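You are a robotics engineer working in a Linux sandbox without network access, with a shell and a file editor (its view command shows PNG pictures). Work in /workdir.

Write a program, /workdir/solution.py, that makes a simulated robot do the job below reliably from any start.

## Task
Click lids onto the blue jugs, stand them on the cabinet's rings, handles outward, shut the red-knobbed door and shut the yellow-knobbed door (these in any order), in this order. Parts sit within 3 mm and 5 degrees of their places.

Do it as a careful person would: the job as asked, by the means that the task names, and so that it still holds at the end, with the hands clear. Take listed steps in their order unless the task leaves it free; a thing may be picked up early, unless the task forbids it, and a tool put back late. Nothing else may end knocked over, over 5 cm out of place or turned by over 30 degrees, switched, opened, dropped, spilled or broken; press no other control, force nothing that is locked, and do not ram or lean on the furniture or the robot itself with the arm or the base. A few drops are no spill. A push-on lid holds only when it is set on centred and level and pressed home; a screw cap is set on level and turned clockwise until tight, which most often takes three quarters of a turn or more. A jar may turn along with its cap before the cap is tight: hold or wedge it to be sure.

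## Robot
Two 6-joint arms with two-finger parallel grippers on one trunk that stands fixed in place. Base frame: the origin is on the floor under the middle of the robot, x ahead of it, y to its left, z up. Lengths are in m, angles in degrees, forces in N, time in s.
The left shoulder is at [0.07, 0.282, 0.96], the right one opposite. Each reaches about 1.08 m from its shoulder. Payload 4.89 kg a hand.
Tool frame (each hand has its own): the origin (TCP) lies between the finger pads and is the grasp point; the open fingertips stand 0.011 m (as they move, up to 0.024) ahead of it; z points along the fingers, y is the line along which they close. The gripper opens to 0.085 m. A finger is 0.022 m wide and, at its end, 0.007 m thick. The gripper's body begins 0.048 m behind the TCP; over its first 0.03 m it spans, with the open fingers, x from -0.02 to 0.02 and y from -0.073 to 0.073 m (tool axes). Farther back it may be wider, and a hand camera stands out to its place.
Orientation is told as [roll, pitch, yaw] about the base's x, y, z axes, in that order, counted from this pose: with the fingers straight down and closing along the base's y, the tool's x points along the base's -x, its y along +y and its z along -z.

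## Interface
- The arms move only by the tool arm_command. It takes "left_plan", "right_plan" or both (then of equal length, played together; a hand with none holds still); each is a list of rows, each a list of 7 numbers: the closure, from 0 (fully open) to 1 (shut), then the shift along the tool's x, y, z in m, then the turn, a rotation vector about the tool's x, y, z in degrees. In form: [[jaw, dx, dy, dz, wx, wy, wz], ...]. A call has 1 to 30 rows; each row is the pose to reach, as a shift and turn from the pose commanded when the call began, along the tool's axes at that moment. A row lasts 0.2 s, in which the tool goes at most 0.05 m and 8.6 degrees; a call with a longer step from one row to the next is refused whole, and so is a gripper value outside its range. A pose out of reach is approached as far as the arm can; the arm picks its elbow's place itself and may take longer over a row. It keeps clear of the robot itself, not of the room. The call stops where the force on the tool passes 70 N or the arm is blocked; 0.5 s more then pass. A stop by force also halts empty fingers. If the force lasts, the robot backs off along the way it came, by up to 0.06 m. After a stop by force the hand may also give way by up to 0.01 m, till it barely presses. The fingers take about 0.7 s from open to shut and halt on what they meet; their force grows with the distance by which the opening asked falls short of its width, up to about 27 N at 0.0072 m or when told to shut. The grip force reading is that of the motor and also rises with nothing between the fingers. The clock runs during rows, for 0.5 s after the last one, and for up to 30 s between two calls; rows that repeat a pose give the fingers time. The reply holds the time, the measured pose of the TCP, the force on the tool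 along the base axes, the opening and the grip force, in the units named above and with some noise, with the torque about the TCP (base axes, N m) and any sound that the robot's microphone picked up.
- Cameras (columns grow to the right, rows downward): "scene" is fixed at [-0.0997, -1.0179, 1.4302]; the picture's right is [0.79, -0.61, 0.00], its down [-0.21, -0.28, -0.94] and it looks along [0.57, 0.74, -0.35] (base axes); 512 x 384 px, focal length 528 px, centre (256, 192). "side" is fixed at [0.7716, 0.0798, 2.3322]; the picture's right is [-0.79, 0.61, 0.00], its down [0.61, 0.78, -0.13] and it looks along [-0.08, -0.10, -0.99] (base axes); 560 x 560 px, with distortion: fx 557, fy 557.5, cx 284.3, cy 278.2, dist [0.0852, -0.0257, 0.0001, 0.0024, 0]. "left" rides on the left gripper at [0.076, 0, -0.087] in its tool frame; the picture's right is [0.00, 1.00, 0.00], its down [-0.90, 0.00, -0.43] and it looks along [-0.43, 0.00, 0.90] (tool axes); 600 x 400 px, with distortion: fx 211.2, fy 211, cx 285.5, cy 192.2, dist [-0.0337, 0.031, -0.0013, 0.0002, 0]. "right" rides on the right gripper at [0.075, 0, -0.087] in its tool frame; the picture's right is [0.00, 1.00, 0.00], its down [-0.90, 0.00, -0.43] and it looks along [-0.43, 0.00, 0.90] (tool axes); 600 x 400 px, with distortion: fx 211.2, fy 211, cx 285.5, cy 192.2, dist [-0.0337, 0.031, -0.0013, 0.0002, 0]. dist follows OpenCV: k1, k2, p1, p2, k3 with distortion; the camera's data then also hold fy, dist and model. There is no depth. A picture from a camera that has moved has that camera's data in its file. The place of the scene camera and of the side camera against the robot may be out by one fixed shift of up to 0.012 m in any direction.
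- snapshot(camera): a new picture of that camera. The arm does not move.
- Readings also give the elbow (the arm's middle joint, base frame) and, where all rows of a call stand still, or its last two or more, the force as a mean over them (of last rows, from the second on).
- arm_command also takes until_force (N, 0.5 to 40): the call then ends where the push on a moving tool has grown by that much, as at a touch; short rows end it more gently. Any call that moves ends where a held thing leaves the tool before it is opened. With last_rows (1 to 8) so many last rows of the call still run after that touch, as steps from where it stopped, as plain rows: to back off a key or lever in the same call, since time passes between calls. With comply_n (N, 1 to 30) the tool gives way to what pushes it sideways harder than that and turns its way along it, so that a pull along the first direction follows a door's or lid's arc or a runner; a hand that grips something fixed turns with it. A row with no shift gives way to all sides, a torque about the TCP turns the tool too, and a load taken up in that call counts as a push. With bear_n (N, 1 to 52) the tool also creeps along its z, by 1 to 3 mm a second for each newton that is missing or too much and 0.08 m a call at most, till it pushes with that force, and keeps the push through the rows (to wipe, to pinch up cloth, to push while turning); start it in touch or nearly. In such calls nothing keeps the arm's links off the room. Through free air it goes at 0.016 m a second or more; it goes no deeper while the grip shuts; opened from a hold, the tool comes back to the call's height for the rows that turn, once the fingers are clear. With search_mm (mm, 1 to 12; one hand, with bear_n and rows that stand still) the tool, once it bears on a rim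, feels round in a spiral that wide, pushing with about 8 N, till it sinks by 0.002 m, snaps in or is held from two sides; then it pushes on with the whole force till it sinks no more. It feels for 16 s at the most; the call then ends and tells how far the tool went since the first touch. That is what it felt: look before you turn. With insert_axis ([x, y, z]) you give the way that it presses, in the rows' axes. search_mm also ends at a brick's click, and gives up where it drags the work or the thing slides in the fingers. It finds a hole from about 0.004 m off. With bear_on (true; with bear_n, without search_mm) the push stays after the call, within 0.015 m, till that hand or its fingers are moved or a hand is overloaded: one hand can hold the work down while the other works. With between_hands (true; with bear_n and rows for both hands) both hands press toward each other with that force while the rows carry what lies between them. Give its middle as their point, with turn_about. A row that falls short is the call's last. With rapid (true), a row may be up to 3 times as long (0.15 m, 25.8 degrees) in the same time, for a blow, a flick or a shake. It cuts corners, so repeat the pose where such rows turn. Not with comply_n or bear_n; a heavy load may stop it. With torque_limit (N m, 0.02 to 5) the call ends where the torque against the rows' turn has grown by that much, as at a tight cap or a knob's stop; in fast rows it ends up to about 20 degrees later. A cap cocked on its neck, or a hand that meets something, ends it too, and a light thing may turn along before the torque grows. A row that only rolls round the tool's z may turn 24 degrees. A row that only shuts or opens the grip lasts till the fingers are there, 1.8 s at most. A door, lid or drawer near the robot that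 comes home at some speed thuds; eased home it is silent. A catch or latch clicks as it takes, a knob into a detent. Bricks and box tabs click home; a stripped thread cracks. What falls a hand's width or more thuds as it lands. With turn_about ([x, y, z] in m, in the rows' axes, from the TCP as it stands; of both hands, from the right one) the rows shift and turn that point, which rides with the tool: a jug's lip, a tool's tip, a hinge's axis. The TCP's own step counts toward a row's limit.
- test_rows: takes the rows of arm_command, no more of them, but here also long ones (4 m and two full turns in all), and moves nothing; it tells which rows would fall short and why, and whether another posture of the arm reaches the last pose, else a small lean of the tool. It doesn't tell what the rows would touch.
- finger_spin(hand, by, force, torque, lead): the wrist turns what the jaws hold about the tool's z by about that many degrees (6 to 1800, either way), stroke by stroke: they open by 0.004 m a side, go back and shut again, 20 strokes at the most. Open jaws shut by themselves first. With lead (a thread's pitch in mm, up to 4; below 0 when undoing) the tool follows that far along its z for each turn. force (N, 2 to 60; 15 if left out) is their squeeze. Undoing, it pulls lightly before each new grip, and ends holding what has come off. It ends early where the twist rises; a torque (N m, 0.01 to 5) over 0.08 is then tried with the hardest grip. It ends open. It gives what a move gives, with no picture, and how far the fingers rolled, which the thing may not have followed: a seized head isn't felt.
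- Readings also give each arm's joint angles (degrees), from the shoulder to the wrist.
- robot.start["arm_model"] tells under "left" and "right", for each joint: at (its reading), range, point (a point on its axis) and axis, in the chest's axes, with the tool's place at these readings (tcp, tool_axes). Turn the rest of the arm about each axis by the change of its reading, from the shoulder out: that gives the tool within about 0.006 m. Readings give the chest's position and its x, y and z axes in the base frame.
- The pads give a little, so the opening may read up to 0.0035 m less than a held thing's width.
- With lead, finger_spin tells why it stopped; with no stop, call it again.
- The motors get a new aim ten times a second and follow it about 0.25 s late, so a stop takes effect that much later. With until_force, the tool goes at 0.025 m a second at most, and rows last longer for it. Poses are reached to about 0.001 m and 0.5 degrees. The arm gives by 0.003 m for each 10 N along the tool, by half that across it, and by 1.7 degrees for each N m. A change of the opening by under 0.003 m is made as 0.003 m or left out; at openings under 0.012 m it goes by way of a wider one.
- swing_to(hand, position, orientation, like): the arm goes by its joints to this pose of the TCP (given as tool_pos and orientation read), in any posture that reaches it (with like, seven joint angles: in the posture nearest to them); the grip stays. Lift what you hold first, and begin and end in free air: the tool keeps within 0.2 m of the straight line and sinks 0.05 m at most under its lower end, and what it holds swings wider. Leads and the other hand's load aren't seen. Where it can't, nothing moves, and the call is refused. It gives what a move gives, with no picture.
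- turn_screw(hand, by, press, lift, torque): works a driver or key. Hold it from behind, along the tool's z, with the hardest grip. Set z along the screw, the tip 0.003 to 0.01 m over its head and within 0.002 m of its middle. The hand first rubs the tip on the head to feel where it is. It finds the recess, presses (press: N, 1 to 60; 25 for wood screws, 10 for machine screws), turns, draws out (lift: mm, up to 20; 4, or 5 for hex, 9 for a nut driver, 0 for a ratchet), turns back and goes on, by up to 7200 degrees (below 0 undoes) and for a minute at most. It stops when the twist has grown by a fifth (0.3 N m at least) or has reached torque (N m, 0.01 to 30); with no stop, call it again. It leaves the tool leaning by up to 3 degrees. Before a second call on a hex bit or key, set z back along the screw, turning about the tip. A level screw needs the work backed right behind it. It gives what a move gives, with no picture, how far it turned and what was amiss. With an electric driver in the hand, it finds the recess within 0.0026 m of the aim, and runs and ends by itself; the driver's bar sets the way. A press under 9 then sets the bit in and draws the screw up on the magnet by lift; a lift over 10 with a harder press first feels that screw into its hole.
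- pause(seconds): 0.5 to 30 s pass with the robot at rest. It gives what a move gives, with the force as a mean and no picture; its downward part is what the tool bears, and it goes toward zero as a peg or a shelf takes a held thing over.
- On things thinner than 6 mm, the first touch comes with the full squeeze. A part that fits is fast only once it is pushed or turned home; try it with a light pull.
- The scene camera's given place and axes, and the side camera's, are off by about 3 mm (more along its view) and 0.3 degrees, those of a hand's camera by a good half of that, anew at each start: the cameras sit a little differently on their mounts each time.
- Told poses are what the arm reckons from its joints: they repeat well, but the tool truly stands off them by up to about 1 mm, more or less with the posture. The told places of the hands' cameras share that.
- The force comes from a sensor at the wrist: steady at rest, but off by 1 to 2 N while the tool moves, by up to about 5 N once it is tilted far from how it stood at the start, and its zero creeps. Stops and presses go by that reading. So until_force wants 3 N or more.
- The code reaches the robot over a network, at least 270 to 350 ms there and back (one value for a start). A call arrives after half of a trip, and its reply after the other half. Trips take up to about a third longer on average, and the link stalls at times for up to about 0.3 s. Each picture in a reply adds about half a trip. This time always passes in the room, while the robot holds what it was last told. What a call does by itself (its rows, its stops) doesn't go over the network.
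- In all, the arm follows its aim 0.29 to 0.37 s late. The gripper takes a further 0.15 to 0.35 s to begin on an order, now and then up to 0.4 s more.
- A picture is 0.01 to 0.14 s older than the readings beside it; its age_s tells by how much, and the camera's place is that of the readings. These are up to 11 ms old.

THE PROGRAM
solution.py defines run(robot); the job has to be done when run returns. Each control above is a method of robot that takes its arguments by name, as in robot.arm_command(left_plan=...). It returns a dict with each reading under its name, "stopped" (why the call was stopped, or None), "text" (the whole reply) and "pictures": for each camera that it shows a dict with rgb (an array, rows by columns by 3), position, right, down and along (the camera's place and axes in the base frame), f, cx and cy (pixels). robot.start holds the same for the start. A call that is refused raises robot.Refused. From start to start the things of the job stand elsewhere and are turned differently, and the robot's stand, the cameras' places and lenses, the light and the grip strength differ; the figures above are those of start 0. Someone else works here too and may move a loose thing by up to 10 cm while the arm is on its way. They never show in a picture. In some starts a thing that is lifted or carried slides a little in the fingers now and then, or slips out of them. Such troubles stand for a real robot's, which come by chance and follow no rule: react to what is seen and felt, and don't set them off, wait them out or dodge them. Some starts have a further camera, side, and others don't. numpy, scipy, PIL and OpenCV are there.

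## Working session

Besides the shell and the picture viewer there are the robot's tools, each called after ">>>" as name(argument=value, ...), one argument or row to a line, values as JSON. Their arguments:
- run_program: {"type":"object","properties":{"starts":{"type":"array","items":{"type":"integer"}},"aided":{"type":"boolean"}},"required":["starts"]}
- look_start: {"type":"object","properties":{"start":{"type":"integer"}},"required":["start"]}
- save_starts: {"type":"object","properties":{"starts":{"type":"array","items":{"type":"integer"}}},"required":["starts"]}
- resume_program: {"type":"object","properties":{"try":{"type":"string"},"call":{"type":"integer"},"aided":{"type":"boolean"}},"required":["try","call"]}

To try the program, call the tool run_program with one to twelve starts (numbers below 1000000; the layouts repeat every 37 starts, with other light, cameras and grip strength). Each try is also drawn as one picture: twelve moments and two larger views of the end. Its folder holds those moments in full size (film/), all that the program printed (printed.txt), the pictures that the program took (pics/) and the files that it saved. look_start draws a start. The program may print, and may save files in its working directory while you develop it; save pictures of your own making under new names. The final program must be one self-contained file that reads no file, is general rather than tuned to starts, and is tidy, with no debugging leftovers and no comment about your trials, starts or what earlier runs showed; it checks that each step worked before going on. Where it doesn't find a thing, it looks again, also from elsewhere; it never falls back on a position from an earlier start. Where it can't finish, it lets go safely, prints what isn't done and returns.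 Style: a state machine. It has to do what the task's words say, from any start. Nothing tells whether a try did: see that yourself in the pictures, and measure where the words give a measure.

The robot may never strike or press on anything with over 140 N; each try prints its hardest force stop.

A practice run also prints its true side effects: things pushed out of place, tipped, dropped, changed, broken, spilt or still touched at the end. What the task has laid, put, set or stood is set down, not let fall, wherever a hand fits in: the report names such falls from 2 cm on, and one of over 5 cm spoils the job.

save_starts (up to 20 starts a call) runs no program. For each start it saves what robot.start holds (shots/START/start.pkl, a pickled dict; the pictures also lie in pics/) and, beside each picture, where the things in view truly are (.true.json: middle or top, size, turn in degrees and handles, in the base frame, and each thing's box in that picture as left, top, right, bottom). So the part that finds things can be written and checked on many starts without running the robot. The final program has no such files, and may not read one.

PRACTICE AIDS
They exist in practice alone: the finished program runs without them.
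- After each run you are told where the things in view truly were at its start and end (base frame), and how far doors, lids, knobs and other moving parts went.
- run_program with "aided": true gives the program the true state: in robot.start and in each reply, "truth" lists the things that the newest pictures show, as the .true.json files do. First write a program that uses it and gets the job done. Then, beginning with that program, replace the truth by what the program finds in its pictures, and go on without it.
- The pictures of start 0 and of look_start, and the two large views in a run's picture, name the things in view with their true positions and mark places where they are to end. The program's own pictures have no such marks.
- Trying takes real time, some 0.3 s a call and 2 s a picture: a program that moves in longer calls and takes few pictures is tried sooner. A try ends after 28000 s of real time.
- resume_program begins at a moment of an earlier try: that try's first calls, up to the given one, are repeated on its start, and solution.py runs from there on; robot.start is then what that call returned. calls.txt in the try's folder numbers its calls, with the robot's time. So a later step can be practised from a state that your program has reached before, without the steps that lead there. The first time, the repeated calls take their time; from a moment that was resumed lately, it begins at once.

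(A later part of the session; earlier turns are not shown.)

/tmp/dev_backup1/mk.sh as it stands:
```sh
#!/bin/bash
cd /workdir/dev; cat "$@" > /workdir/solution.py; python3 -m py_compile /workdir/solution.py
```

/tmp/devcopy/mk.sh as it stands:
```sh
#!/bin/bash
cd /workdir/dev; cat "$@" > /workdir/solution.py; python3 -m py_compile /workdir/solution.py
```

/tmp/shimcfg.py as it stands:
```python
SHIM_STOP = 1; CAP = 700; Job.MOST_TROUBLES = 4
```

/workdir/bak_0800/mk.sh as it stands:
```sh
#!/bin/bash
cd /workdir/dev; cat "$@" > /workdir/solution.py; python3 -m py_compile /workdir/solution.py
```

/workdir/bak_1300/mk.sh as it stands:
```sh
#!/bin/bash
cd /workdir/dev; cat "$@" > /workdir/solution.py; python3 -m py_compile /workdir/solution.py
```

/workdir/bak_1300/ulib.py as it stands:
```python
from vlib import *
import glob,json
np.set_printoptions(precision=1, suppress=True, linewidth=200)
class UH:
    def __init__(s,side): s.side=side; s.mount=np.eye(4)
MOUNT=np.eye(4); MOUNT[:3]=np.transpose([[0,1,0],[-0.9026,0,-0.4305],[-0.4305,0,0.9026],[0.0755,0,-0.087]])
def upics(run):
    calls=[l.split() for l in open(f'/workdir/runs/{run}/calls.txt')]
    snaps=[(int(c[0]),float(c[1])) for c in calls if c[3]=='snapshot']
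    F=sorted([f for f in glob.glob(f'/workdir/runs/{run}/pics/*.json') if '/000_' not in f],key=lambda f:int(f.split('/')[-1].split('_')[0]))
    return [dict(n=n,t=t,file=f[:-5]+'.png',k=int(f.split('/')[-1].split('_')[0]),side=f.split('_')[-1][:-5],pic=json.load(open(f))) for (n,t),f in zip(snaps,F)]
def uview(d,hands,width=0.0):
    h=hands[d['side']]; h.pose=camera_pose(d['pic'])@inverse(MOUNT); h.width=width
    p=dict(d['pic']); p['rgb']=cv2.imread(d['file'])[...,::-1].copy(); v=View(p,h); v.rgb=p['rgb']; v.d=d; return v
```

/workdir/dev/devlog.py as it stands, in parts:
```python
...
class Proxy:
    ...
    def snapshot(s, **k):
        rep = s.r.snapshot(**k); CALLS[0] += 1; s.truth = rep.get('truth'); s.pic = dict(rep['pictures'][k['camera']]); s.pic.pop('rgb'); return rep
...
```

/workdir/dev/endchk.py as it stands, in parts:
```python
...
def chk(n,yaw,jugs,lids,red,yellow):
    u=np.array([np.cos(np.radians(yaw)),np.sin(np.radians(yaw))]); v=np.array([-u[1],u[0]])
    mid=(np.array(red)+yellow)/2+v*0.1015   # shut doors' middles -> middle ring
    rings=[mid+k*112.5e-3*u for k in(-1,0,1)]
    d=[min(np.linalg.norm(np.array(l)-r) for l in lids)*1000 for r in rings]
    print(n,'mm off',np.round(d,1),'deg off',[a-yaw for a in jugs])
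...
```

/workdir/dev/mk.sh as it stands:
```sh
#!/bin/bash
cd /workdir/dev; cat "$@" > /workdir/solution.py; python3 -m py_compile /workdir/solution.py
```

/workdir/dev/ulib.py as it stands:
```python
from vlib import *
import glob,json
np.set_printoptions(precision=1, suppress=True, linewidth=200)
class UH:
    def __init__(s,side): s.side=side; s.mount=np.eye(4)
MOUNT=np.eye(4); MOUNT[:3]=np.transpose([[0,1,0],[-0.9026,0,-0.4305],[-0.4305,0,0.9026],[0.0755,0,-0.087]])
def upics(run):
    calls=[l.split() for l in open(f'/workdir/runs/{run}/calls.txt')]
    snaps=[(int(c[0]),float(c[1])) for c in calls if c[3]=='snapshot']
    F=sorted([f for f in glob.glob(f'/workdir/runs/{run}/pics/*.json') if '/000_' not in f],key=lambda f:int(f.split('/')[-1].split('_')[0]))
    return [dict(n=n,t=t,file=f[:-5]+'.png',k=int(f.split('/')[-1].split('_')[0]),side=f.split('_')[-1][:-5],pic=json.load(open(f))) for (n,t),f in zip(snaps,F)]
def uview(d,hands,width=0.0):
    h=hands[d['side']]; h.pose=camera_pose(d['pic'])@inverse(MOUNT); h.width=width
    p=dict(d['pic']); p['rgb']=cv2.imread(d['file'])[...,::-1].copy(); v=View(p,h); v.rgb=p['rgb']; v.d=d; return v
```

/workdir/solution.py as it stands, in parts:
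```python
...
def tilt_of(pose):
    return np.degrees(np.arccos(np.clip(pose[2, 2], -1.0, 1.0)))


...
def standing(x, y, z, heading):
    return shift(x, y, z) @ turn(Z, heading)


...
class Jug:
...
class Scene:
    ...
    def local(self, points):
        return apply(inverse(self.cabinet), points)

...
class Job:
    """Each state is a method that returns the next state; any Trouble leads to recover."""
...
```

>>> run_program(
  starts=[363,364,365,366,367,368,369,370,371,372],
)

```text
start 363: the program ran to its end; ended at 735 s after 318 calls; force stops 0; side effects: none; picture: runs/045_start363/film.png
truly, at the start (base frame, m): small blue jug middle [0.525, 0.184, 0.796], turned -135.0 degrees; small blue jug middle [0.368, 0.14, 0.796], turned -128.0 degrees; small blue jug middle [0.913, -0.459, 0.796], turned -40.0 degrees; blue lid middle [0.539, -0.083, 0.745], turned -75.0 degrees; blue lid middle [0.634, -0.159, 0.745], turned -49.0 degrees; blue lid middle [0.716, -0.26, 0.745], turned 5.0 degrees; red-knobbed door middle [0.491, 0.009, 0.851], turned to 112.0 degrees (shut 0.0, open 120.0); yellow-knobbed door middle [0.808, -0.308, 0.851], turned to 112.0 degrees (shut 0.0, open 120.0)
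truly, at the end (base frame, m): small blue jug middle [0.763, -0.035, 0.806], turned -46.0 degrees; small blue jug middle [0.684, 0.043, 0.806], turned -45.0 degrees; small blue jug middle [0.843, -0.114, 0.806], turned -45.0 degrees; blue lid middle [0.697, 0.056, 0.883], turned 13.0 degrees; blue lid middle [0.776, -0.023, 0.883], turned 38.0 degrees; blue lid middle [0.856, -0.102, 0.883], turned 6.0 degrees; red-knobbed door middle [0.64, -0.031, 0.851], turned to 0.0 degrees (shut 0.0, open 120.0); yellow-knobbed door middle [0.768, -0.159, 0.851], turned to -0.0 degrees (shut 0.0, open 120.0)
truly, parts that move: red-knobbed door turns from 0 (shut) to 120 (open) degrees: 112 at the start, 0 to 112 on the way, 0 at the end; yellow-knobbed door turns from 0 (shut) to 120 (open) degrees: 112 at the start, 0 to 112 on the way, -0 at the end; left glass door turns from 0 (shut) to 95 (open) degrees: 0 at the start, 0 to 0 on the way, 0 at the end; teal gift box left front ear turns from 90 (shut) to 0 (open) degrees: 0 at the start, 0 to 0 on the way, 0 at the end; teal gift box left outer wall turns from 90 (shut) to 0 (open) degrees: 0 at the start, 0 to 0 on the way, 0 at the end; teal gift box left wall top turns from 90 (shut) to 0 (open) degrees: 0 at the start, 0 to 0 on the way, 0 at the end; teal gift box left inner wall turns from 90 (shut) to 0 (open) degrees: 0 at the start, 0 to 0 on the way, 0 at the end; teal gift box front wall turns from 90 (shut) to 0 (open) degrees: 0 at the start, 0 to 0 on the way, 0 at the end

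start 364: the program ran to its end; ended at 842 s after 349 calls; force stops 0; side effects: none; picture: runs/045_start364/film.png
truly, at the start (base frame, m): small blue jug middle [0.522, 0.435, 0.796], turned 36.0 degrees; small blue jug middle [0.414, 0.251, 0.796], turned 92.0 degrees; small blue jug middle [1.044, -0.184, 0.796], turned 166.0 degrees; blue lid middle [0.574, 0.093, 0.745], turned -75.0 degrees; blue lid middle [0.663, 0.005, 0.745], turned -35.0 degrees; blue lid middle [0.751, -0.083, 0.745], turned 5.0 degrees; red-knobbed door middle [0.526, 0.186, 0.851], turned to 112.0 degrees (shut 0.0, open 120.0); yellow-knobbed door middle [0.843, -0.131, 0.851], turned to 112.0 degrees (shut 0.0, open 120.0); jug cabinet middle [0.8, 0.142, 0.849], turned -45.0 degrees
truly, at the end (base frame, m): small blue jug middle [0.799, 0.141, 0.806], turned -45.0 degrees; small blue jug middle [0.72, 0.221, 0.806], turned -45.0 degrees; small blue jug middle [0.879, 0.063, 0.806], turned -45.0 degrees; blue lid middle [0.732, 0.233, 0.883], turned 154.0 degrees; blue lid middle [0.892, 0.075, 0.883], turned 71.0 degrees; blue lid middle [0.812, 0.154, 0.883], turned -69.0 degrees; red-knobbed door middle [0.675, 0.146, 0.851], turned to 0.0 degrees (shut 0.0, open 120.0); yellow-knobbed door middle [0.804, 0.018, 0.851], turned to -0.0 degrees (shut 0.0, open 120.0)
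truly, parts that move: red-knobbed door turns from 0 (shut) to 120 (open) degrees: 112 at the start, 0 to 112 on the way, 0 at the end; yellow-knobbed door turns from 0 (shut) to 120 (open) degrees: 112 at the start, 0 to 112 on the way, -0 at the end; left glass door turns from 0 (shut) to 95 (open) degrees: 0 at the start, 0 to 0 on the way, 0 at the end; teal gift box left front ear turns from 90 (shut) to 0 (open) degrees: 0 at the start, 0 to 0 on the way, 0 at the end; teal gift box left outer wall turns from 90 (shut) to 0 (open) degrees: 0 at the start, 0 to 0 on the way, 0 at the end; teal gift box left wall top turns from 90 (shut) to 0 (open) degrees: 0 at the start, 0 to 0 on the way, 0 at the end; teal gift box left inner wall turns from 90 (shut) to 0 (open) degrees: 0 at the start, 0 to 0 on the way, 0 at the end; teal gift box front wall turns from 90 (shut) to 0 (open) degrees: 0 at the start, 0 to 0 on the way, 0 at the end

start 365: the program ran to its end; ended at 844 s after 324 calls; force stops 0; side effects: none; picture: runs/045_start365/film.png
truly, at the start (base frame, m): small blue jug middle [0.852, 0.494, 0.775], turned 179.0 degrees; small blue jug middle [0.7, 0.489, 0.744], turned -176.0 degrees; small blue jug middle [0.79, -0.459, 0.796], turned -82.0 degrees; blue lid middle [0.719, 0.054, 0.745], turned -176.0 degrees; blue lid middle [0.672, -0.065, 0.745], turned -80.0 degrees; blue lid middle [0.672, -0.19, 0.745], turned -40.0 degrees; red-knobbed door middle [0.703, 0.159, 0.851], turned to 112.0 degrees (shut 0.0, open 120.0); yellow-knobbed door middle [0.703, -0.289, 0.851], turned to 112.0 degrees (shut 0.0, open 120.0)
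truly, at the end (base frame, m): small blue jug middle [0.866, -0.177, 0.806], turned -91.0 degrees; small blue jug middle [0.865, -0.065, 0.806], turned -91.0 degrees; small blue jug middle [0.864, 0.046, 0.806], turned -91.0 degrees; blue lid middle [0.883, -0.177, 0.883], turned -86.0 degrees; blue lid middle [0.882, 0.046, 0.883], turned -98.0 degrees; blue lid middle [0.882, -0.065, 0.883], turned -1.0 degrees; red-knobbed door middle [0.781, 0.026, 0.851], turned to 0.0 degrees (shut 0.0, open 120.0); yellow-knobbed door middle [0.781, -0.156, 0.851], turned to -0.0 degrees (shut 0.0, open 120.0)
truly, parts that move: red-knobbed door turns from 0 (shut) to 120 (open) degrees: 112 at the start, 0 to 112 on the way, 0 at the end; yellow-knobbed door turns from 0 (shut) to 120 (open) degrees: 112 at the start, 0 to 112 on the way, -0 at the end; left glass door turns from 0 (shut) to 95 (open) degrees: 0 at the start, 0 to 0 on the way, 0 at the end; teal gift box front wall turns from 90 (shut) to 0 (open) degrees: 0 at the start, 0 to 0 on the way, 0 at the end; teal gift box left front ear turns from 90 (shut) to 0 (open) degrees: 0 at the start, 0 to 0 on the way, 0 at the end; teal gift box back wall turns from 90 (shut) to 0 (open) degrees: 0 at the start, 0 to 0 on the way, 0 at the end; teal gift box left outer wall turns from 90 (shut) to 0 (open) degrees: 0 at the start, 0 to 0 on the way, 0 at the end; kitchen scale tare button slides from 0 (shut) to 2 (open) mm: -0 at the start, -0 to -0 on the way, -0 at the end

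start 366: the program ran to its end; ended at 707 s after 304 calls; force stops 0; side effects: none; picture: runs/045_start366/film.png
truly, at the start (base frame, m): small blue jug middle [0.58, 0.319, 0.796], turned -65.0 degrees; small blue jug middle [0.433, 0.208, 0.796], turned -65.0 degrees; small blue jug middle [0.956, -0.22, 0.796], turned -54.0 degrees; blue lid middle [0.574, 0.023, 0.745], turned -75.0 degrees; blue lid middle [0.663, -0.066, 0.745], turned -35.0 degrees; blue lid middle [0.751, -0.154, 0.745], turned 5.0 degrees; red-knobbed door middle [0.526, 0.115, 0.851], turned to 112.0 degrees (shut 0.0, open 120.0); yellow-knobbed door middle [0.843, -0.202, 0.851], turned to 112.0 degrees (shut 0.0, open 120.0)
truly, at the end (base frame, m): small blue jug middle [0.719, 0.149, 0.806], turned -45.0 degrees; small blue jug middle [0.879, -0.008, 0.806], turned -45.0 degrees; small blue jug middle [0.799, 0.071, 0.806], turned -46.0 degrees; blue lid middle [0.892, 0.005, 0.883], turned -50.0 degrees; blue lid middle [0.732, 0.162, 0.883], turned -10.0 degrees; blue lid middle [0.812, 0.084, 0.883], turned 139.0 degrees; red-knobbed door middle [0.675, 0.075, 0.851], turned to 0.0 degrees (shut 0.0, open 120.0); yellow-knobbed door middle [0.804, -0.053, 0.851], turned to 0.0 degrees (shut 0.0, open 120.0)
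truly, parts that move: red-knobbed door turns from 0 (shut) to 120 (open) degrees: 112 at the start, 0 to 112 on the way, 0 at the end; yellow-knobbed door turns from 0 (shut) to 120 (open) degrees: 112 at the start, 0 to 112 on the way, 0 at the end; left glass door turns from 0 (shut) to 95 (open) degrees: 0 at the start, 0 to 0 on the way, 0 at the end; teal gift box left outer wall turns from 90 (shut) to 0 (open) degrees: 0 at the start, 0 to 0 on the way, 0 at the end; teal gift box left wall top turns from 90 (shut) to 0 (open) degrees: 0 at the start, 0 to 0 on the way, 0 at the end; teal gift box left inner wall turns from 90 (shut) to 0 (open) degrees: 0 at the start, 0 to 0 on the way, 0 at the end; teal gift box left back ear turns from 90 (shut) to 0 (open) degrees: 0 at the start, 0 to 0 on the way, 0 at the end; teal gift box right outer wall turns from 90 (shut) to 0 (open) degrees: 0 at the start, 0 to 0 on the way, 0 at the end

start 367: the program ran to its end; ended at 1030 s after 413 calls; force stops 0; side effects: none; picture: runs/045_start367/film.png
truly, at the start (base frame, m): small blue jug middle [0.889, 0.208, 0.796], turned -58.0 degrees; small blue jug middle [0.778, 0.481, 0.744], turned 163.0 degrees; small blue jug middle [0.796, -0.417, 0.796], turned 152.0 degrees; blue lid middle [0.672, 0.06, 0.745], turned -120.0 degrees; blue lid middle [0.672, -0.065, 0.745], turned -80.0 degrees; blue lid middle [0.635, -0.196, 0.745], turned 100.0 degrees; red-knobbed door middle [0.703, 0.159, 0.851], turned to 112.0 degrees (shut 0.0, open 120.0); yellow-knobbed door middle [0.703, -0.289, 0.851], turned to 112.0 degrees (shut 0.0, open 120.0)
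truly, at the end (base frame, m): small blue jug middle [0.865, -0.066, 0.806], turned -90.0 degrees; small blue jug middle [0.865, 0.047, 0.806], turned -91.0 degrees; small blue jug middle [0.866, -0.177, 0.806], turned -91.0 degrees; blue lid middle [0.882, 0.047, 0.883], turned 21.0 degrees; blue lid middle [0.883, -0.066, 0.883], turned -122.0 degrees; blue lid middle [0.883, -0.177, 0.883], turned -133.0 degrees; red-knobbed door middle [0.781, 0.025, 0.851], turned to 0.0 degrees (shut 0.0, open 120.0); yellow-knobbed door middle [0.781, -0.156, 0.851], turned to -0.0 degrees (shut 0.0, open 120.0)
truly, parts that move: red-knobbed door turns from 0 (shut) to 120 (open) degrees: 112 at the start, 0 to 112 on the way, 0 at the end; yellow-knobbed door turns from 0 (shut) to 120 (open) degrees: 112 at the start, 0 to 112 on the way, -0 at the end; left glass door turns from 0 (shut) to 95 (open) degrees: 0 at the start, 0 to 0 on the way, 0 at the end; teal gift box right outer wall turns from 90 (shut) to 0 (open) degrees: 0 at the start, 0 to 0 on the way, 0 at the end; teal gift box right inner wall turns from 90 (shut) to 0 (open) degrees: 0 at the start, 0 to 0 on the way, 0 at the end; teal gift box front wall turns from 90 (shut) to 0 (open) degrees: 0 at the start, 0 to 0 on the way, 0 at the end; teal gift box left front ear turns from 90 (shut) to 0 (open) degrees: 0 at the start, 0 to 0 on the way, 0 at the end; teal gift box left outer wall turns from 90 (shut) to 0 (open) degrees: 0 at the start, 0 to 0 on the way, 0 at the end
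carry: the lid has shifted in the fingers and needs a new grip

start 368: the program ran to its end; ended at 831 s after 346 calls; force stops 0; side effects: none; picture: runs/045_start368/film.png
truly, at the start (base frame, m): small blue jug middle [0.517, 0.283, 0.796], turned -148.0 degrees; small blue jug middle [0.313, 0.101, 0.796], turned 62.0 degrees; small blue jug middle [0.966, -0.39, 0.796], turned 68.0 degrees; blue lid middle [0.541, -0.093, 0.745], turned -110.0 degrees; blue lid middle [0.554, 0.124, 0.745], turned -52.0 degrees; blue lid middle [0.617, -0.213, 0.745], turned -81.0 degrees; red-knobbed door middle [0.491, 0.009, 0.851], turned to 112.0 degrees (shut 0.0, open 120.0); yellow-knobbed door middle [0.808, -0.308, 0.851], turned to 112.0 degrees (shut 0.0, open 120.0)
truly, at the end (base frame, m): small blue jug middle [0.684, 0.043, 0.806], turned -45.0 degrees; small blue jug middle [0.843, -0.113, 0.806], turned -45.0 degrees; small blue jug middle [0.764, -0.036, 0.806], turned -46.0 degrees; blue lid middle [0.697, 0.056, 0.883], turned -6.0 degrees; blue lid middle [0.855, -0.101, 0.883], turned 170.0 degrees; blue lid middle [0.776, -0.023, 0.883], turned 157.0 degrees; red-knobbed door middle [0.64, -0.031, 0.851], turned to 0.0 degrees (shut 0.0, open 120.0); yellow-knobbed door middle [0.768, -0.159, 0.851], turned to -0.0 degrees (shut 0.0, open 120.0)
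truly, parts that move: red-knobbed door turns from 0 (shut) to 120 (open) degrees: 112 at the start, 0 to 112 on the way, 0 at the end; yellow-knobbed door turns from 0 (shut) to 120 (open) degrees: 112 at the start, 0 to 112 on the way, -0 at the end; left glass door turns from 0 (shut) to 95 (open) degrees: 0 at the start, 0 to 0 on the way, 0 at the end; teal gift box left front ear turns from 90 (shut) to 0 (open) degrees: 0 at the start, 0 to 0 on the way, 0 at the end; teal gift box left outer wall turns from 90 (shut) to 0 (open) degrees: 0 at the start, 0 to 0 on the way, 0 at the end; teal gift box left inner wall turns from 90 (shut) to 0 (open) degrees: 0 at the start, 0 to 0 on the way, 0 at the end; teal gift box front wall turns from 90 (shut) to 0 (open) degrees: 0 at the start, 0 to 0 on the way, 0 at the end; kitchen scale tare button slides from 0 (shut) to 2 (open) mm: -0 at the start, -0 to -0 on the way, -0 at the end

start 369: the program ran to its end; ended at 754 s after 326 calls; force stops 0; side effects: none; picture: runs/045_start369/film.png
truly, at the start (base frame, m): small blue jug middle [0.481, 0.19, 0.796], turned 156.0 degrees; small blue jug middle [0.348, 0.072, 0.796], turned 174.0 degrees; small blue jug middle [0.954, -0.365, 0.796], turned -36.0 degrees; blue lid middle [0.559, -0.136, 0.745], turned -30.0 degrees; blue lid middle [0.672, -0.191, 0.745], turned 128.0 degrees; blue lid middle [0.772, -0.278, 0.745], turned 55.0 degrees; red-knobbed door middle [0.526, -0.026, 0.851], turned to 112.0 degrees (shut 0.0, open 120.0); yellow-knobbed door middle [0.843, -0.343, 0.851], turned to 112.0 degrees (shut 0.0, open 120.0); jug cabinet middle [0.8, -0.069, 0.849], turned -45.0 degrees
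truly, at the end (base frame, m): small blue jug middle [0.72, 0.008, 0.806], turned -45.0 degrees; small blue jug middle [0.878, -0.149, 0.806], turned -45.0 degrees; small blue jug middle [0.799, -0.071, 0.806], turned -45.0 degrees; blue lid middle [0.891, -0.137, 0.883], turned 111.0 degrees; blue lid middle [0.732, 0.021, 0.883], turned -71.0 degrees; blue lid middle [0.811, -0.058, 0.883], turned 122.0 degrees; red-knobbed door middle [0.675, -0.066, 0.851], turned to 0.0 degrees (shut 0.0, open 120.0); yellow-knobbed door middle [0.804, -0.194, 0.851], turned to -0.0 degrees (shut 0.0, open 120.0)
truly, parts that move: red-knobbed door turns from 0 (shut) to 120 (open) degrees: 112 at the start, 0 to 112 on the way, 0 at the end; yellow-knobbed door turns from 0 (shut) to 120 (open) degrees: 112 at the start, 0 to 112 on the way, -0 at the end; left glass door turns from 0 (shut) to 95 (open) degrees: 0 at the start, 0 to 0 on the way, 0 at the end; teal gift box left front ear turns from 90 (shut) to 0 (open) degrees: 0 at the start, 0 to 0 on the way, 0 at the end; teal gift box left outer wall turns from 90 (shut) to 0 (open) degrees: 0 at the start, 0 to 0 on the way, 0 at the end; teal gift box left wall top turns from 90 (shut) to 0 (open) degrees: 0 at the start, 0 to 0 on the way, 0 at the end; teal gift box left inner wall turns from 90 (shut) to 0 (open) degrees: 0 at the start, 0 to 0 on the way, 0 at the end; teal gift box front wall turns from 90 (shut) to 0 (open) degrees: 0 at the start, 0 to 0 on the way, 0 at the end

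start 370: the program ran to its end; ended at 931 s after 377 calls; force stops 0; side effects: none; picture: runs/045_start370/film.png
truly, at the start (base frame, m): small blue jug middle [0.615, 0.367, 0.796], turned -101.0 degrees; small blue jug middle [0.433, 0.279, 0.796], turned -65.0 degrees; small blue jug middle [1.103, -0.334, 0.744], turned 49.0 degrees; blue lid middle [0.574, 0.093, 0.745], turned -75.0 degrees; blue lid middle [0.663, 0.005, 0.745], turned -35.0 degrees; blue lid middle [0.751, -0.083, 0.745], turned 5.0 degrees; red-knobbed door middle [0.526, 0.186, 0.851], turned to 112.0 degrees (shut 0.0, open 120.0); yellow-knobbed door middle [0.843, -0.131, 0.851], turned to 112.0 degrees (shut 0.0, open 120.0); jug cabinet middle [0.8, 0.143, 0.849], turned -45.0 degrees
truly, at the end (base frame, m): small blue jug middle [0.799, 0.142, 0.806], turned -45.0 degrees; small blue jug middle [0.72, 0.221, 0.806], turned -46.0 degrees; small blue jug middle [0.877, 0.063, 0.806], turned -46.0 degrees; blue lid middle [0.89, 0.075, 0.883], turned -132.0 degrees; blue lid middle [0.812, 0.154, 0.883], turned -14.0 degrees; blue lid middle [0.732, 0.233, 0.883], turned 29.0 degrees; red-knobbed door middle [0.675, 0.146, 0.851], turned to 0.0 degrees (shut 0.0, open 120.0); yellow-knobbed door middle [0.804, 0.018, 0.851], turned to -0.0 degrees (shut 0.0, open 120.0)
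truly, parts that move: red-knobbed door turns from 0 (shut) to 120 (open) degrees: 112 at the start, 0 to 112 on the way, 0 at the end; yellow-knobbed door turns from 0 (shut) to 120 (open) degrees: 112 at the start, 0 to 112 on the way, -0 at the end; left glass door turns from 0 (shut) to 95 (open) degrees: 0 at the start, 0 to 0 on the way, 0 at the end; teal gift box left front ear turns from 90 (shut) to 0 (open) degrees: 0 at the start, 0 to 0 on the way, 0 at the end; teal gift box left outer wall turns from 90 (shut) to 0 (open) degrees: 0 at the start, 0 to 0 on the way, 0 at the end; teal gift box left wall top turns from 90 (shut) to 0 (open) degrees: 0 at the start, 0 to 0 on the way, 0 at the end; teal gift box left inner wall turns from 90 (shut) to 0 (open) degrees: 0 at the start, 0 to 0 on the way, 0 at the end; teal gift box front wall turns from 90 (shut) to 0 (open) degrees: 0 at the start, 0 to 0 on the way, 0 at the end
approach: a lid is not where it was

start 371: the program ran to its end; ended at 1135 s after 472 calls; force stops 0; side effects: none; picture: runs/045_start371/film.png
truly, at the start (base frame, m): small blue jug middle [0.616, 0.329, 0.796], turned -151.0 degrees; small blue jug middle [0.487, 0.227, 0.796], turned 12.0 degrees; small blue jug middle [1.085, -0.301, 0.796], turned 131.0 degrees; blue lid middle [0.61, -0.013, 0.745], turned -75.0 degrees; blue lid middle [0.698, -0.101, 0.745], turned -35.0 degrees; blue lid middle [0.786, -0.19, 0.745], turned 5.0 degrees; red-knobbed door middle [0.562, 0.079, 0.851], turned to 112.0 degrees (shut 0.0, open 120.0); yellow-knobbed door middle [0.879, -0.237, 0.851], turned to 112.0 degrees (shut 0.0, open 120.0); jug cabinet middle [0.835, 0.036, 0.849], turned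 -45.0 degrees
truly, at the end (base frame, m): small blue jug middle [0.834, 0.036, 0.806], turned -45.0 degrees; small blue jug middle [0.755, 0.115, 0.806], turned -46.0 degrees; small blue jug middle [0.914, -0.044, 0.806], turned -46.0 degrees; blue lid middle [0.767, 0.127, 0.883], turned -127.0 degrees; blue lid middle [0.847, 0.049, 0.883], turned 75.0 degrees; blue lid middle [0.926, -0.032, 0.883], turned 100.0 degrees; red-knobbed door middle [0.711, 0.04, 0.851], turned to 0.0 degrees (shut 0.0, open 120.0); yellow-knobbed door middle [0.839, -0.088, 0.851], turned to -0.0 degrees (shut 0.0, open 120.0)
truly, parts that move: red-knobbed door turns from 0 (shut) to 120 (open) degrees: 112 at the start, 0 to 112 on the way, 0 at the end; yellow-knobbed door turns from 0 (shut) to 120 (open) degrees: 112 at the start, 0 to 112 on the way, -0 at the end; left glass door turns from 0 (shut) to 95 (open) degrees: 0 at the start, 0 to 0 on the way, 0 at the end; teal gift box left front ear turns from 90 (shut) to 0 (open) degrees: 0 at the start, 0 to 0 on the way, 0 at the end; teal gift box left outer wall turns from 90 (shut) to 0 (open) degrees: 0 at the start, 0 to 0 on the way, 0 at the end; teal gift box left wall top turns from 90 (shut) to 0 (open) degrees: 0 at the start, 0 to 0 on the way, 0 at the end; teal gift box left inner wall turns from 90 (shut) to 0 (open) degrees: 0 at the start, 0 to 0 on the way, 0 at the end; teal gift box front wall turns from 90 (shut) to 0 (open) degrees: 0 at the start, 0 to 0 on the way, 0 at the end
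approach: a jug is not where it was
carry: the jug has slipped out of the fingers

start 372: the program ran to its end; ended at 731 s after 311 calls; force stops 0; side effects: none; picture: runs/045_start372/film.png
truly, at the start (base frame, m): small blue jug middle [0.592, 0.366, 0.796], turned 121.0 degrees; small blue jug middle [0.413, 0.25, 0.796], turned 150.0 degrees; small blue jug middle [0.977, -0.262, 0.796], turned -25.0 degrees; blue lid middle [0.542, 0.062, 0.745], turned 128.0 degrees; blue lid middle [0.663, 0.005, 0.745], turned -35.0 degrees; blue lid middle [0.751, -0.083, 0.745], turned 5.0 degrees; red-knobbed door middle [0.526, 0.186, 0.851], turned to 112.0 degrees (shut 0.0, open 120.0); yellow-knobbed door middle [0.843, -0.131, 0.851], turned to 112.0 degrees (shut 0.0, open 120.0); jug cabinet middle [0.8, 0.142, 0.849], turned -45.0 degrees; plastic cup middle [0.799, 0.488, 0.76], turned -55.0 degrees
truly, at the end (base frame, m): small blue jug middle [0.799, 0.141, 0.806], turned -46.0 degrees; small blue jug middle [0.719, 0.221, 0.806], turned -45.0 degrees; small blue jug middle [0.878, 0.062, 0.806], turned -46.0 degrees; blue lid middle [0.732, 0.233, 0.883], turned -46.0 degrees; blue lid middle [0.811, 0.154, 0.883], turned 164.0 degrees; blue lid middle [0.891, 0.075, 0.883], turned 69.0 degrees; red-knobbed door middle [0.675, 0.146, 0.851], turned to 0.0 degrees (shut 0.0, open 120.0); yellow-knobbed door middle [0.804, 0.018, 0.851], turned to -0.0 degrees (shut 0.0, open 120.0)
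truly, parts that move: red-knobbed door turns from 0 (shut) to 120 (open) degrees: 112 at the start, 0 to 112 on the way, 0 at the end; yellow-knobbed door turns from 0 (shut) to 120 (open) degrees: 112 at the start, 0 to 112 on the way, -0 at the end; left glass door turns from 0 (shut) to 95 (open) degrees: 0 at the start, 0 to 0 on the way, 0 at the end; teal gift box left front ear turns from 90 (shut) to 0 (open) degrees: 0 at the start, 0 to 0 on the way, 0 at the end; teal gift box left outer wall turns from 90 (shut) to 0 (open) degrees: 0 at the start, 0 to 0 on the way, 0 at the end; teal gift box left wall top turns from 90 (shut) to 0 (open) degrees: 0 at the start, 0 to 0 on the way, 0 at the end; teal gift box front wall turns from 90 (shut) to 0 (open) degrees: 0 at the start, 0 to 0 on the way, 0 at the end; teal gift box left inner wall turns from 90 (shut) to 0 (open) degrees: 0 at the start, 0 to 0 on the way, 0 at the end
```

```bash
cd /workdir/dev; cat endchk.py | head -30
```

```text
import numpy as np
def chk(n,yaw,jugs,lids,red,yellow):
    u=np.array([np.cos(np.radians(yaw)),np.sin(np.radians(yaw))]); v=np.array([-u[1],u[0]])
    mid=(np.array(red)+yellow)/2+v*0.1015   # shut doors' middles -> middle ring
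    rings=[mid+k*112.5e-3*u for k in(-1,0,1)]
    d=[min(np.linalg.norm(np.array(l)-r) for l in lids)*1000 for r in rings]
    print(n,'mm off',np.round(d,1),'deg off',[a-yaw for a in jugs])
if __name__=='__main__':
  for row in [
 (338,-45,[-46,-45,-44],[(.732,.162),(.812,.083),(.89,.004)],(.675,.076),(.804,-.053)),
 (339,-45,[-46,-46,-46],[(.777,-.024),(.697,.056),(.856,-.101)],(.64,-.031),(.768,-.159)),
 (340,-45,[-46,-46,-45],[(.733,.162),(.892,.004),(.812,.083)],(.675,.075),(.804,-.053)),
 (341,-45,[-46,-46,-45],[(.803,.232),(.883,.153),(.961,.075)],(.746,.146),(.874,.018)),
 (342,-45,[-45,-46,-46],[(.812,.083),(.732,.163),(.892,.005)],(.675,.075),(.804,-.053)),
 (343,-45,[-47,-46,-46],[(.891,.004),(.811,.082),(.732,.162)],(.675,.075),(.804,-.053)),
 (344,-45,[-45,-46,-45],[(.696,.127),(.776,.047),(.856,-.031)],(.64,.04),(.768,-.088)),
 (345,-45,[-46,-46,-46],[(.697,.127),(.856,-.031),(.776,.047)],(.64,.04),(.768,-.088)),
 (346,-45,[-45,-46,-44],[(.882,.082),(.803,.161),(.961,.004)],(.746,.075),(.874,-.053)),
 (347,-45,[-45,-45,-46],[(.847,.047),(.767,.127),(.927,-.031)],(.711,.04),(.839,-.088)),
 (348,-45,[-47,-45,-47],[(.768,.056),(.846,-.024),(.926,-.102)],(.711,-.031),(.839,-.159)),
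 (349,-90,[-90,-91,-89],[(.883,-.177),(.882,-.065),(.883,.047)],(.781,.026),(.781,-.156))]: chk(*row)
```

View /workdir/runs/045_start371/film.png

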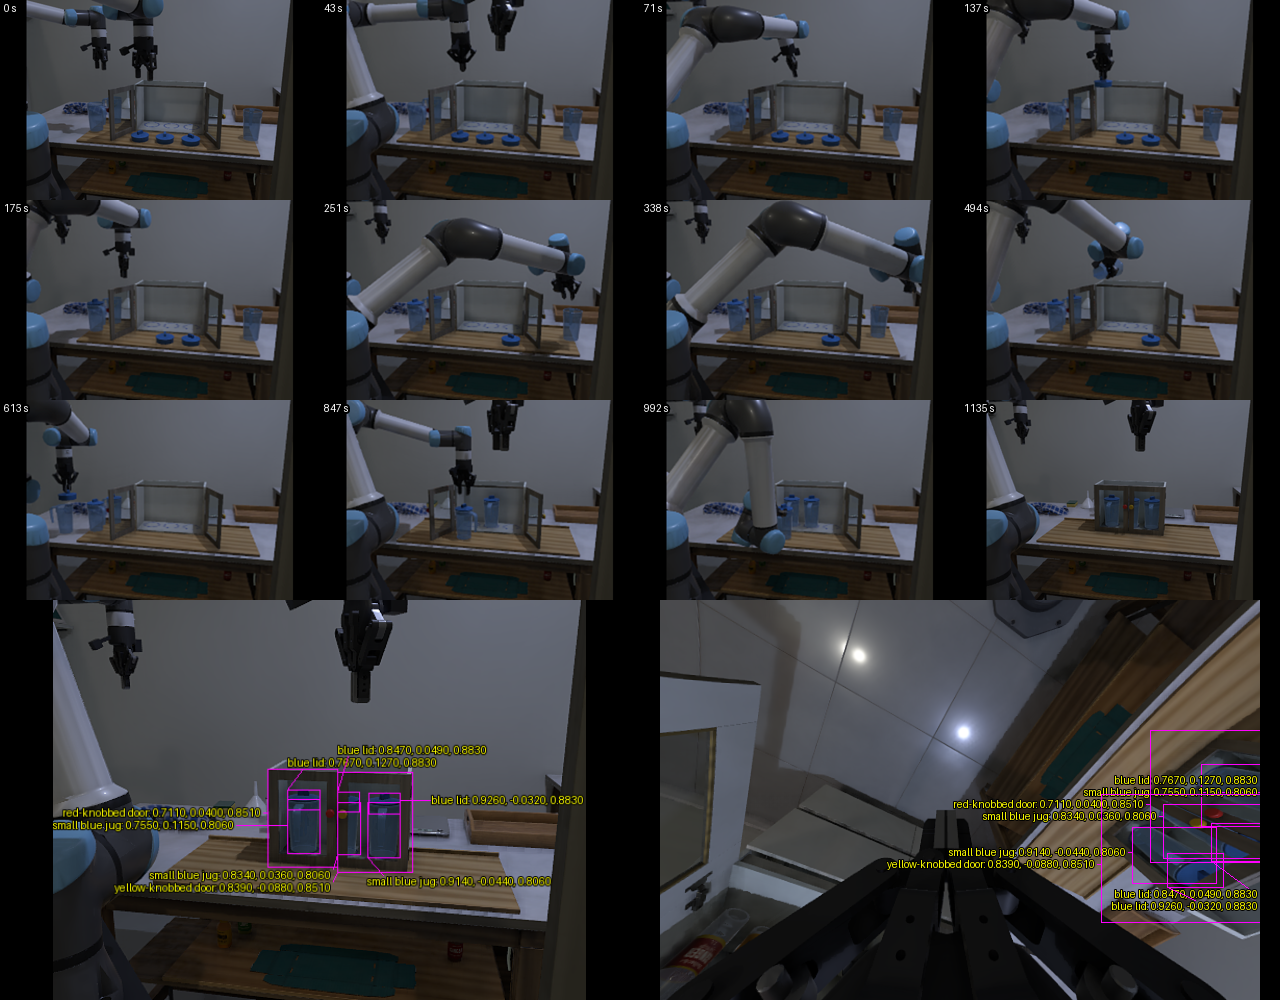

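```bash
cd /workdir/dev; python3 - <<'E'
from endchk import chk
for row in [
 (363,-45,[-46,-45,-45],[(.697,.056),(.776,-.023),(.856,-.102)],(.64,-.031),(.768,-.159)),
 (364,-45,[-45,-45,-45],[(.732,.233),(.892,.075),(.812,.154)],(.675,.146),(.804,.018)),
 (365,-90,[-91,-91,-91],[(.883,-.177),(.882,.046),(.882,-.065)],(.781,.026),(.781,-.156)),
 (366,-45,[-45,-45,-46],[(.892,.005),(.732,.162),(.812,.084)],(.675,.075),(.804,-.053)),
 (367,-90,[-90,-91,-91],[(.882,.047),(.883,-.066),(.883,-.177)],(.781,.025),(.781,-.156)),
 (368,-45,[-45,-45,-46],[(.697,.056),(.855,-.101),(.776,-.023)],(.64,-.031),(.768,-.159)),
 (369,-45,[-45,-45,-45],[(.891,-.137),(.732,.021),(.811,-.058)],(.675,-.066),(.804,-.194)),
 (370,-45,[-45,-46,-46],[(.89,.075),(.812,.154),(.732,.233)],(.675,.146),(.804,.018)),
 (371,-45,[-45,-46,-46],[(.767,.127),(.847,.049),(.926,-.032)],(.711,.04),(.839,-.088)),
 (372,-45,[-46,-45,-46],[(.732,.233),(.811,.154),(.891,.075)],(.675,.146),(.804,.018))]: chk(*row)
E
cmp ../solution.py ../bak_2230/solution.py && echo same; grep -n "open(\|pickle\|imwrite\|truth\|TODO\|start [0-9]" ../solution.py; awk 'length>120' ../solution.py | wc -l
```

```text
363 mm off [0.8 0.3 1. ] deg off [-1, 0, 0]
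364 mm off [0.4 0.8 1.4] deg off [0, 0, 0]
365 mm off [1.6 0.5 0.7] deg off [-1, -1, -1]
366 mm off [0.4 1.4 2.1] deg off [0, 0, -1]
367 mm off [0.5 0.7 1.1] deg off [0, -1, -1]
368 mm off [0.8 0.3 1.8] deg off [0, 0, -1]
369 mm off [0.4 0.4 0.8] deg off [0, 0, 0]
370 mm off [0.4 0.8 1.1] deg off [0, -1, -1]
371 mm off [0.4 1.2 0.4] deg off [0, -1, -1]
372 mm off [0.4 0.4 0.8] deg off [-1, 0, -1]
same
0
```

```bash
cd /workdir/dev; cat shim.py; echo ------; cat shim345.py; echo -----; cat devr.sh; python3 - <<'E'
from ulib import *
D=upics('042_start355')
print([(d['k'],d['n'],round(d['t']),d['side'][0],round(d['pic']['position'][2],2)) for d in D if 250<d['t']<415])
E
ls ../shots | tr '\n' ' '
```

```text
# ---- DEV SHIM for resumed runs
_run0 = run
def run(robot):
    global T0; T0 = time.time()
    robot.start['pictures'] = {c: robot.snapshot(camera=c)['pictures'][c] for c in ('left', 'right')}
    J = Job(Proxy(robot))
    for h in J.hands:
        if h.pose[2, 3] < 1.12: h.opening = 0.0; h.go(shift(z=1.12 - h.pose[2, 3]) @ h.pose)
        robot.start.update({k: v for k, v in h.readings.items() if k.startswith(h.side)})
    robot.start['pictures'] = {c: robot.snapshot(camera=c)['pictures'][c] for c in ('left', 'right')}
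    _run0(robot)
_choose = Job.choose
def choose(s):
    if SHIM_STOP and len(s.scene.lids) == 3 and all(l.upright for l in s.scene.lids) and s.tries['move']: log('ALL UPRIGHT'); return None
    return _choose(s)
choose.__name__ = 'choose'; Job.choose = choose
------

def run(robot):
    robot.start['pictures'] = {c: robot.snapshot(camera=c)['pictures'][c] for c in ('left', 'right')}
    J = Job(robot); S = J.scene
    S.cabinet = CAB; S.doors = {c: 112.0 for c in DOOR_SIDE}; J.calibrated = S.surveyed = True
    for h, m in zip(J.hands, MOUNTS): h.mount = np.array(m); h.opening = 0.0
    hand = J.hands[1]; grasp = handle_grasps()[0]
    stood = shift(z=-Planner.LIFT) @ hand.pose @ inverse(grasp.tool)
    print('stood', stood.round(4), tilt_of(stood))
    stood = standing(*stood[:2, 3], S.cabinet[2, 3] + 0.0, heading_of(stood[:3, 0])) if 0 else stood
    jug = Jug(shift(z=Planner.LIFT) @ stood, 0.0, True); jug.left.append(stood)
    S.jugs = [jug, Jug(standing(0.483, 0.285, 0.7225, 119), -15.0, True), Jug(standing(0.886, -0.362, 0.7225, -141), 63.0, True)]
    hand.load, hand.held = jug, inverse(grasp.tool)
    J.move = Transfer(hand, jug, grasp, S.ring(0), 0.0)
    def truth(tag):
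        r = robot.snapshot(camera='right'); robot.snapshot(camera='scene')
        for t in r['truth']:
            if t['name'] == 'small blue jug' and abs(t['centre'][1] + 0.09) < 0.15: print(tag, t['centre'], t['yaw'], t['tilt'], hand.pose[:3, 3].round(4), hand.force, hand.width)
    feel = hand.feel
    def felt(*a):
        left = feel(*a); print('feel left', round(left, 4)); truth('felt'); return left
    truth('start')
    try: J.check_hold()
    except Trouble as t: print(t)
    print('tilt', tilt_of(jug.pose), J.trails_foot(), (jug.pose - stood)[:3, 3])
    hand.feel = felt
    J.stand_back(); truth('end'); print(jug.pose[:3, 3])
-----
#!/bin/bash
cd /workdir/dev; echo "SHIM_START = $1; SHIM_STOP = ${2:-0}" > /tmp/shimcfg.py; ./mk.sh p[1-7]_*.py devlog.py /tmp/shimcfg.py shim.py
[(133, 106, 259, 'r', 1.06), (138, 110, 271, 'r', 1.01), (140, 112, 273, 'r', 0.93), (143, 115, 279, 'r', 0.87), (146, 118, 283, 'r', 0.9), (151, 122, 296, 'r', 1.04), (152, 123, 297, 'r', 1.04), (154, 125, 299, 'r', 1.07), (156, 127, 302, 'r', 1.04), (169, 139, 324, 'r', 1.05), (174, 143, 336, 'r', 1.01), (176, 145, 339, 'r', 0.84), (179, 148, 345, 'r', 0.8), (183, 151, 349, 'r', 0.83), (194, 161, 381, 'l', 1.16), (196, 163, 385, 'l', 1.16), (198, 165, 388, 'l', 1.16), (202, 168, 393, 'l', 1.16), (206, 172, 402, 'r', 1.16), (208, 174, 406, 'r', 1.1), (210, 176, 409, 'r', 1.1), (212, 178, 412, 'r', 1.02)]
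0 1 10 11 12 13 14 15 16 17 18 19 2 20 21 22 23 24 25 26 27 28 29 3 30 31 32 33 34 35 36 37 38 39 4 41 42 43 44 46 47 49 5 52 55 56 57 58 59 6 61 62 63 64 66 67 7 8 9 
```

```bash
cd /workdir/dev; cat > shim355.py <<'E'


def run(robot):
    import time
    robot.start['pictures'] = {c: robot.snapshot(camera=c)['pictures'][c] for c in ('left', 'right')}
    J = Job(robot); S = J.scene; J.MOST_TROUBLES = 6
    survey, choose = J.survey, J.choose
    def seeded():
        if not J.calibrated:
            S.jugs = [Jug(standing(0.534, 0.289, 0.722, 5), 0.0, True), Jug(standing(0.401, 0.179, 0.722, 133), 0.0, True)]
        state = survey()
        print('survey', J.hands[0].readings.get('time'), S.doors, [(t.name, S.local(t.middle).round(3).tolist(), round(tilt_of(t.pose)), getattr(t, 'clicked', '')) for t in S.jugs + S.lids])
        return state
    def chosen():
        if sum(j.clicked for j in S.jugs) == 3:
            print('ALL CLICKED'); return None
        state = choose(); m = J.move
        if m: print('move', m.hand.side, m.thing.name, m.grasp.kind, S.local(m.target[:3, 3]).round(2), round(tilt_of(m.target)), m.door, state.__name__)
        return state
    J.survey, J.choose = seeded, chosen
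    J.run()
E
./mk.sh p[1-7]_*.py shim355.py
```

```text
(no output)
```

>>> resume_program(
  try="042_start355",
  call=160,
)

```text
start 355: the program ran to its end; ended at 1118 s after 283 calls; force stops 0; side effects: none; picture: runs/046_start355/film.png
truly, at the start (base frame, m): small blue jug middle [0.552, 0.29, 0.796], turned 95.0 degrees; small blue jug middle [0.389, 0.192, 0.796], turned -137.0 degrees; small blue jug middle [1.061, -0.279, 0.796], turned -95.0 degrees; blue lid middle [0.61, -0.013, 0.745], turned -75.0 degrees; blue lid middle [0.698, -0.101, 0.745], turned -35.0 degrees; blue lid middle [0.786, -0.19, 0.745], turned 5.0 degrees; red-knobbed door middle [0.562, 0.079, 0.851], turned to 112.0 degrees (shut 0.0, open 120.0); yellow-knobbed door middle [0.879, -0.237, 0.851], turned to 112.0 degrees (shut 0.0, open 120.0)
truly, at the end (base frame, m): small blue jug middle [0.551, 0.29, 0.796], turned 95.0 degrees; small blue jug middle [0.389, 0.192, 0.796], turned -137.0 degrees; small blue jug middle [0.624, -0.004, 0.796], turned -76.0 degrees; blue lid middle [0.401, 0.179, 0.873], turned -70.0 degrees; blue lid middle [0.641, 0.0, 0.873], turned 130.0 degrees; blue lid middle [0.533, 0.289, 0.873], turned 10.0 degrees; red-knobbed door middle [0.562, 0.08, 0.851], turned to 112.0 degrees (shut 0.0, open 120.0); yellow-knobbed door middle [0.878, -0.237, 0.851], turned to 111.4 degrees (shut 0.0, open 120.0); jug cabinet middle [0.835, 0.036, 0.849], turned -45.0 degrees; pine board middle [0.774, -0.025, 0.722], turned -45.0 degrees
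truly, parts that move: red-knobbed door turns from 0 (shut) to 120 (open) degrees: 112 at the start, 112 to 112 on the way, 112 at the end; yellow-knobbed door turns from 0 (shut) to 120 (open) degrees: 112 at the start, 65.6 to 112 on the way, 111.4 at the end; teal gift box left front ear turns from 90 (shut) to 0 (open) degrees: 0 at the start, 0 to 0 on the way, 0 at the end; teal gift box left outer wall turns from 90 (shut) to 0 (open) degrees: 0 at the start, 0 to 0 on the way, 0 at the end; teal gift box left wall top turns from 90 (shut) to 0 (open) degrees: 0 at the start, 0 to 0 on the way, 0 at the end; teal gift box left inner wall turns from 90 (shut) to 0 (open) degrees: 0 at the start, 0 to 0 on the way, 0 at the end; teal gift box front wall turns from 90 (shut) to 0 (open) degrees: 0 at the start, 0 to 0 on the way, 0 at the end; teal gift box right front ear turns from 90 (shut) to 0 (open) degrees: 0 at the start, 0 to 0 on the way, 0 at the end
survey 484.9 {'red': 111.2424920714306, 'yellow': 112.2060551966768} [('jug', [-0.392, 0.042, 0.072], 0, True), ('jug', [-0.409, -0.128, 0.072], 0, True), ('jug', [0.395, 0.025, 0.074], 0, False), ('lid', [0.235, 0.053, 0.023], 179, '')]
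chosen: no move is left that would help
survey 546.1 {'red': 110.80466782732452, 'yellow': 110.23809773023196} [('jug', [-0.392, 0.042, 0.072], 0, True), ('jug', [-0.409, -0.128, 0.072], 0, True), ('jug', [0.395, 0.026, 0.074], 0, False), ('lid', [0.235, 0.052, 0.024], 178, '')]
move right jug rim [-0.11 -0.08  0.  ] 0 None approach
move right lid wall [ 0.49 -0.12  0.03] 150 ('yellow', 65.0) make_way
survey 755.5 {'red': 110.81804168359803, 'yellow': 65.34541822655976} [('jug', [-0.393, 0.042, 0.072], 0, True), ('jug', [-0.112, -0.084, 0.074], 0, False), ('jug', [-0.409, -0.128, 0.072], 0, True), ('lid', [0.484, -0.142, 0.009], 151, '')]
move right lid edge [ 0.49 -0.12  0.01] 38 None approach
survey 879.6 {'red': 110.80729495111927, 'yellow': 109.72534907660693} [('jug', [-0.392, 0.043, 0.072], 0, True), ('jug', [-0.112, -0.084, 0.074], 0, False), ('jug', [-0.409, -0.128, 0.072], 0, True), ('lid', [0.489, -0.13, 0.013], 0, '')]
move right lid stub [ 0.37 -0.12  0.  ] 0 None approach
approach: a lid is not where it was
survey 947.3 {'red': 110.85144240400011, 'yellow': 109.7355537516928} [('jug', [-0.393, 0.042, 0.072], 0, True), ('jug', [-0.112, -0.084, 0.074], 0, False), ('jug', [-0.409, -0.128, 0.072], 0, True), ('lid', [0.569, -0.149, 0.013], 0, '')]
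move right lid stub [ 0.49 -0.12 -0.01] 0 None approach
survey 1041.2 {'red': 111.09467586347789, 'yellow': 109.61969477358112} [('jug', [-0.393, 0.042, 0.072], 0, True), ('jug', [-0.112, -0.084, 0.074], 0, False), ('jug', [-0.409, -0.128, 0.072], 0, True), ('lid', [0.494, -0.113, 0.013], 0, '')]
move right lid tab [-0.11 -0.08  0.13] 0 None approach
ALL CLICKED
```

```bash
cd /workdir/dev; ./mk.sh p[1-7]_*.py; cmp ../solution.py ../bak_2230/solution.py && echo restored
```

```text
restored
```

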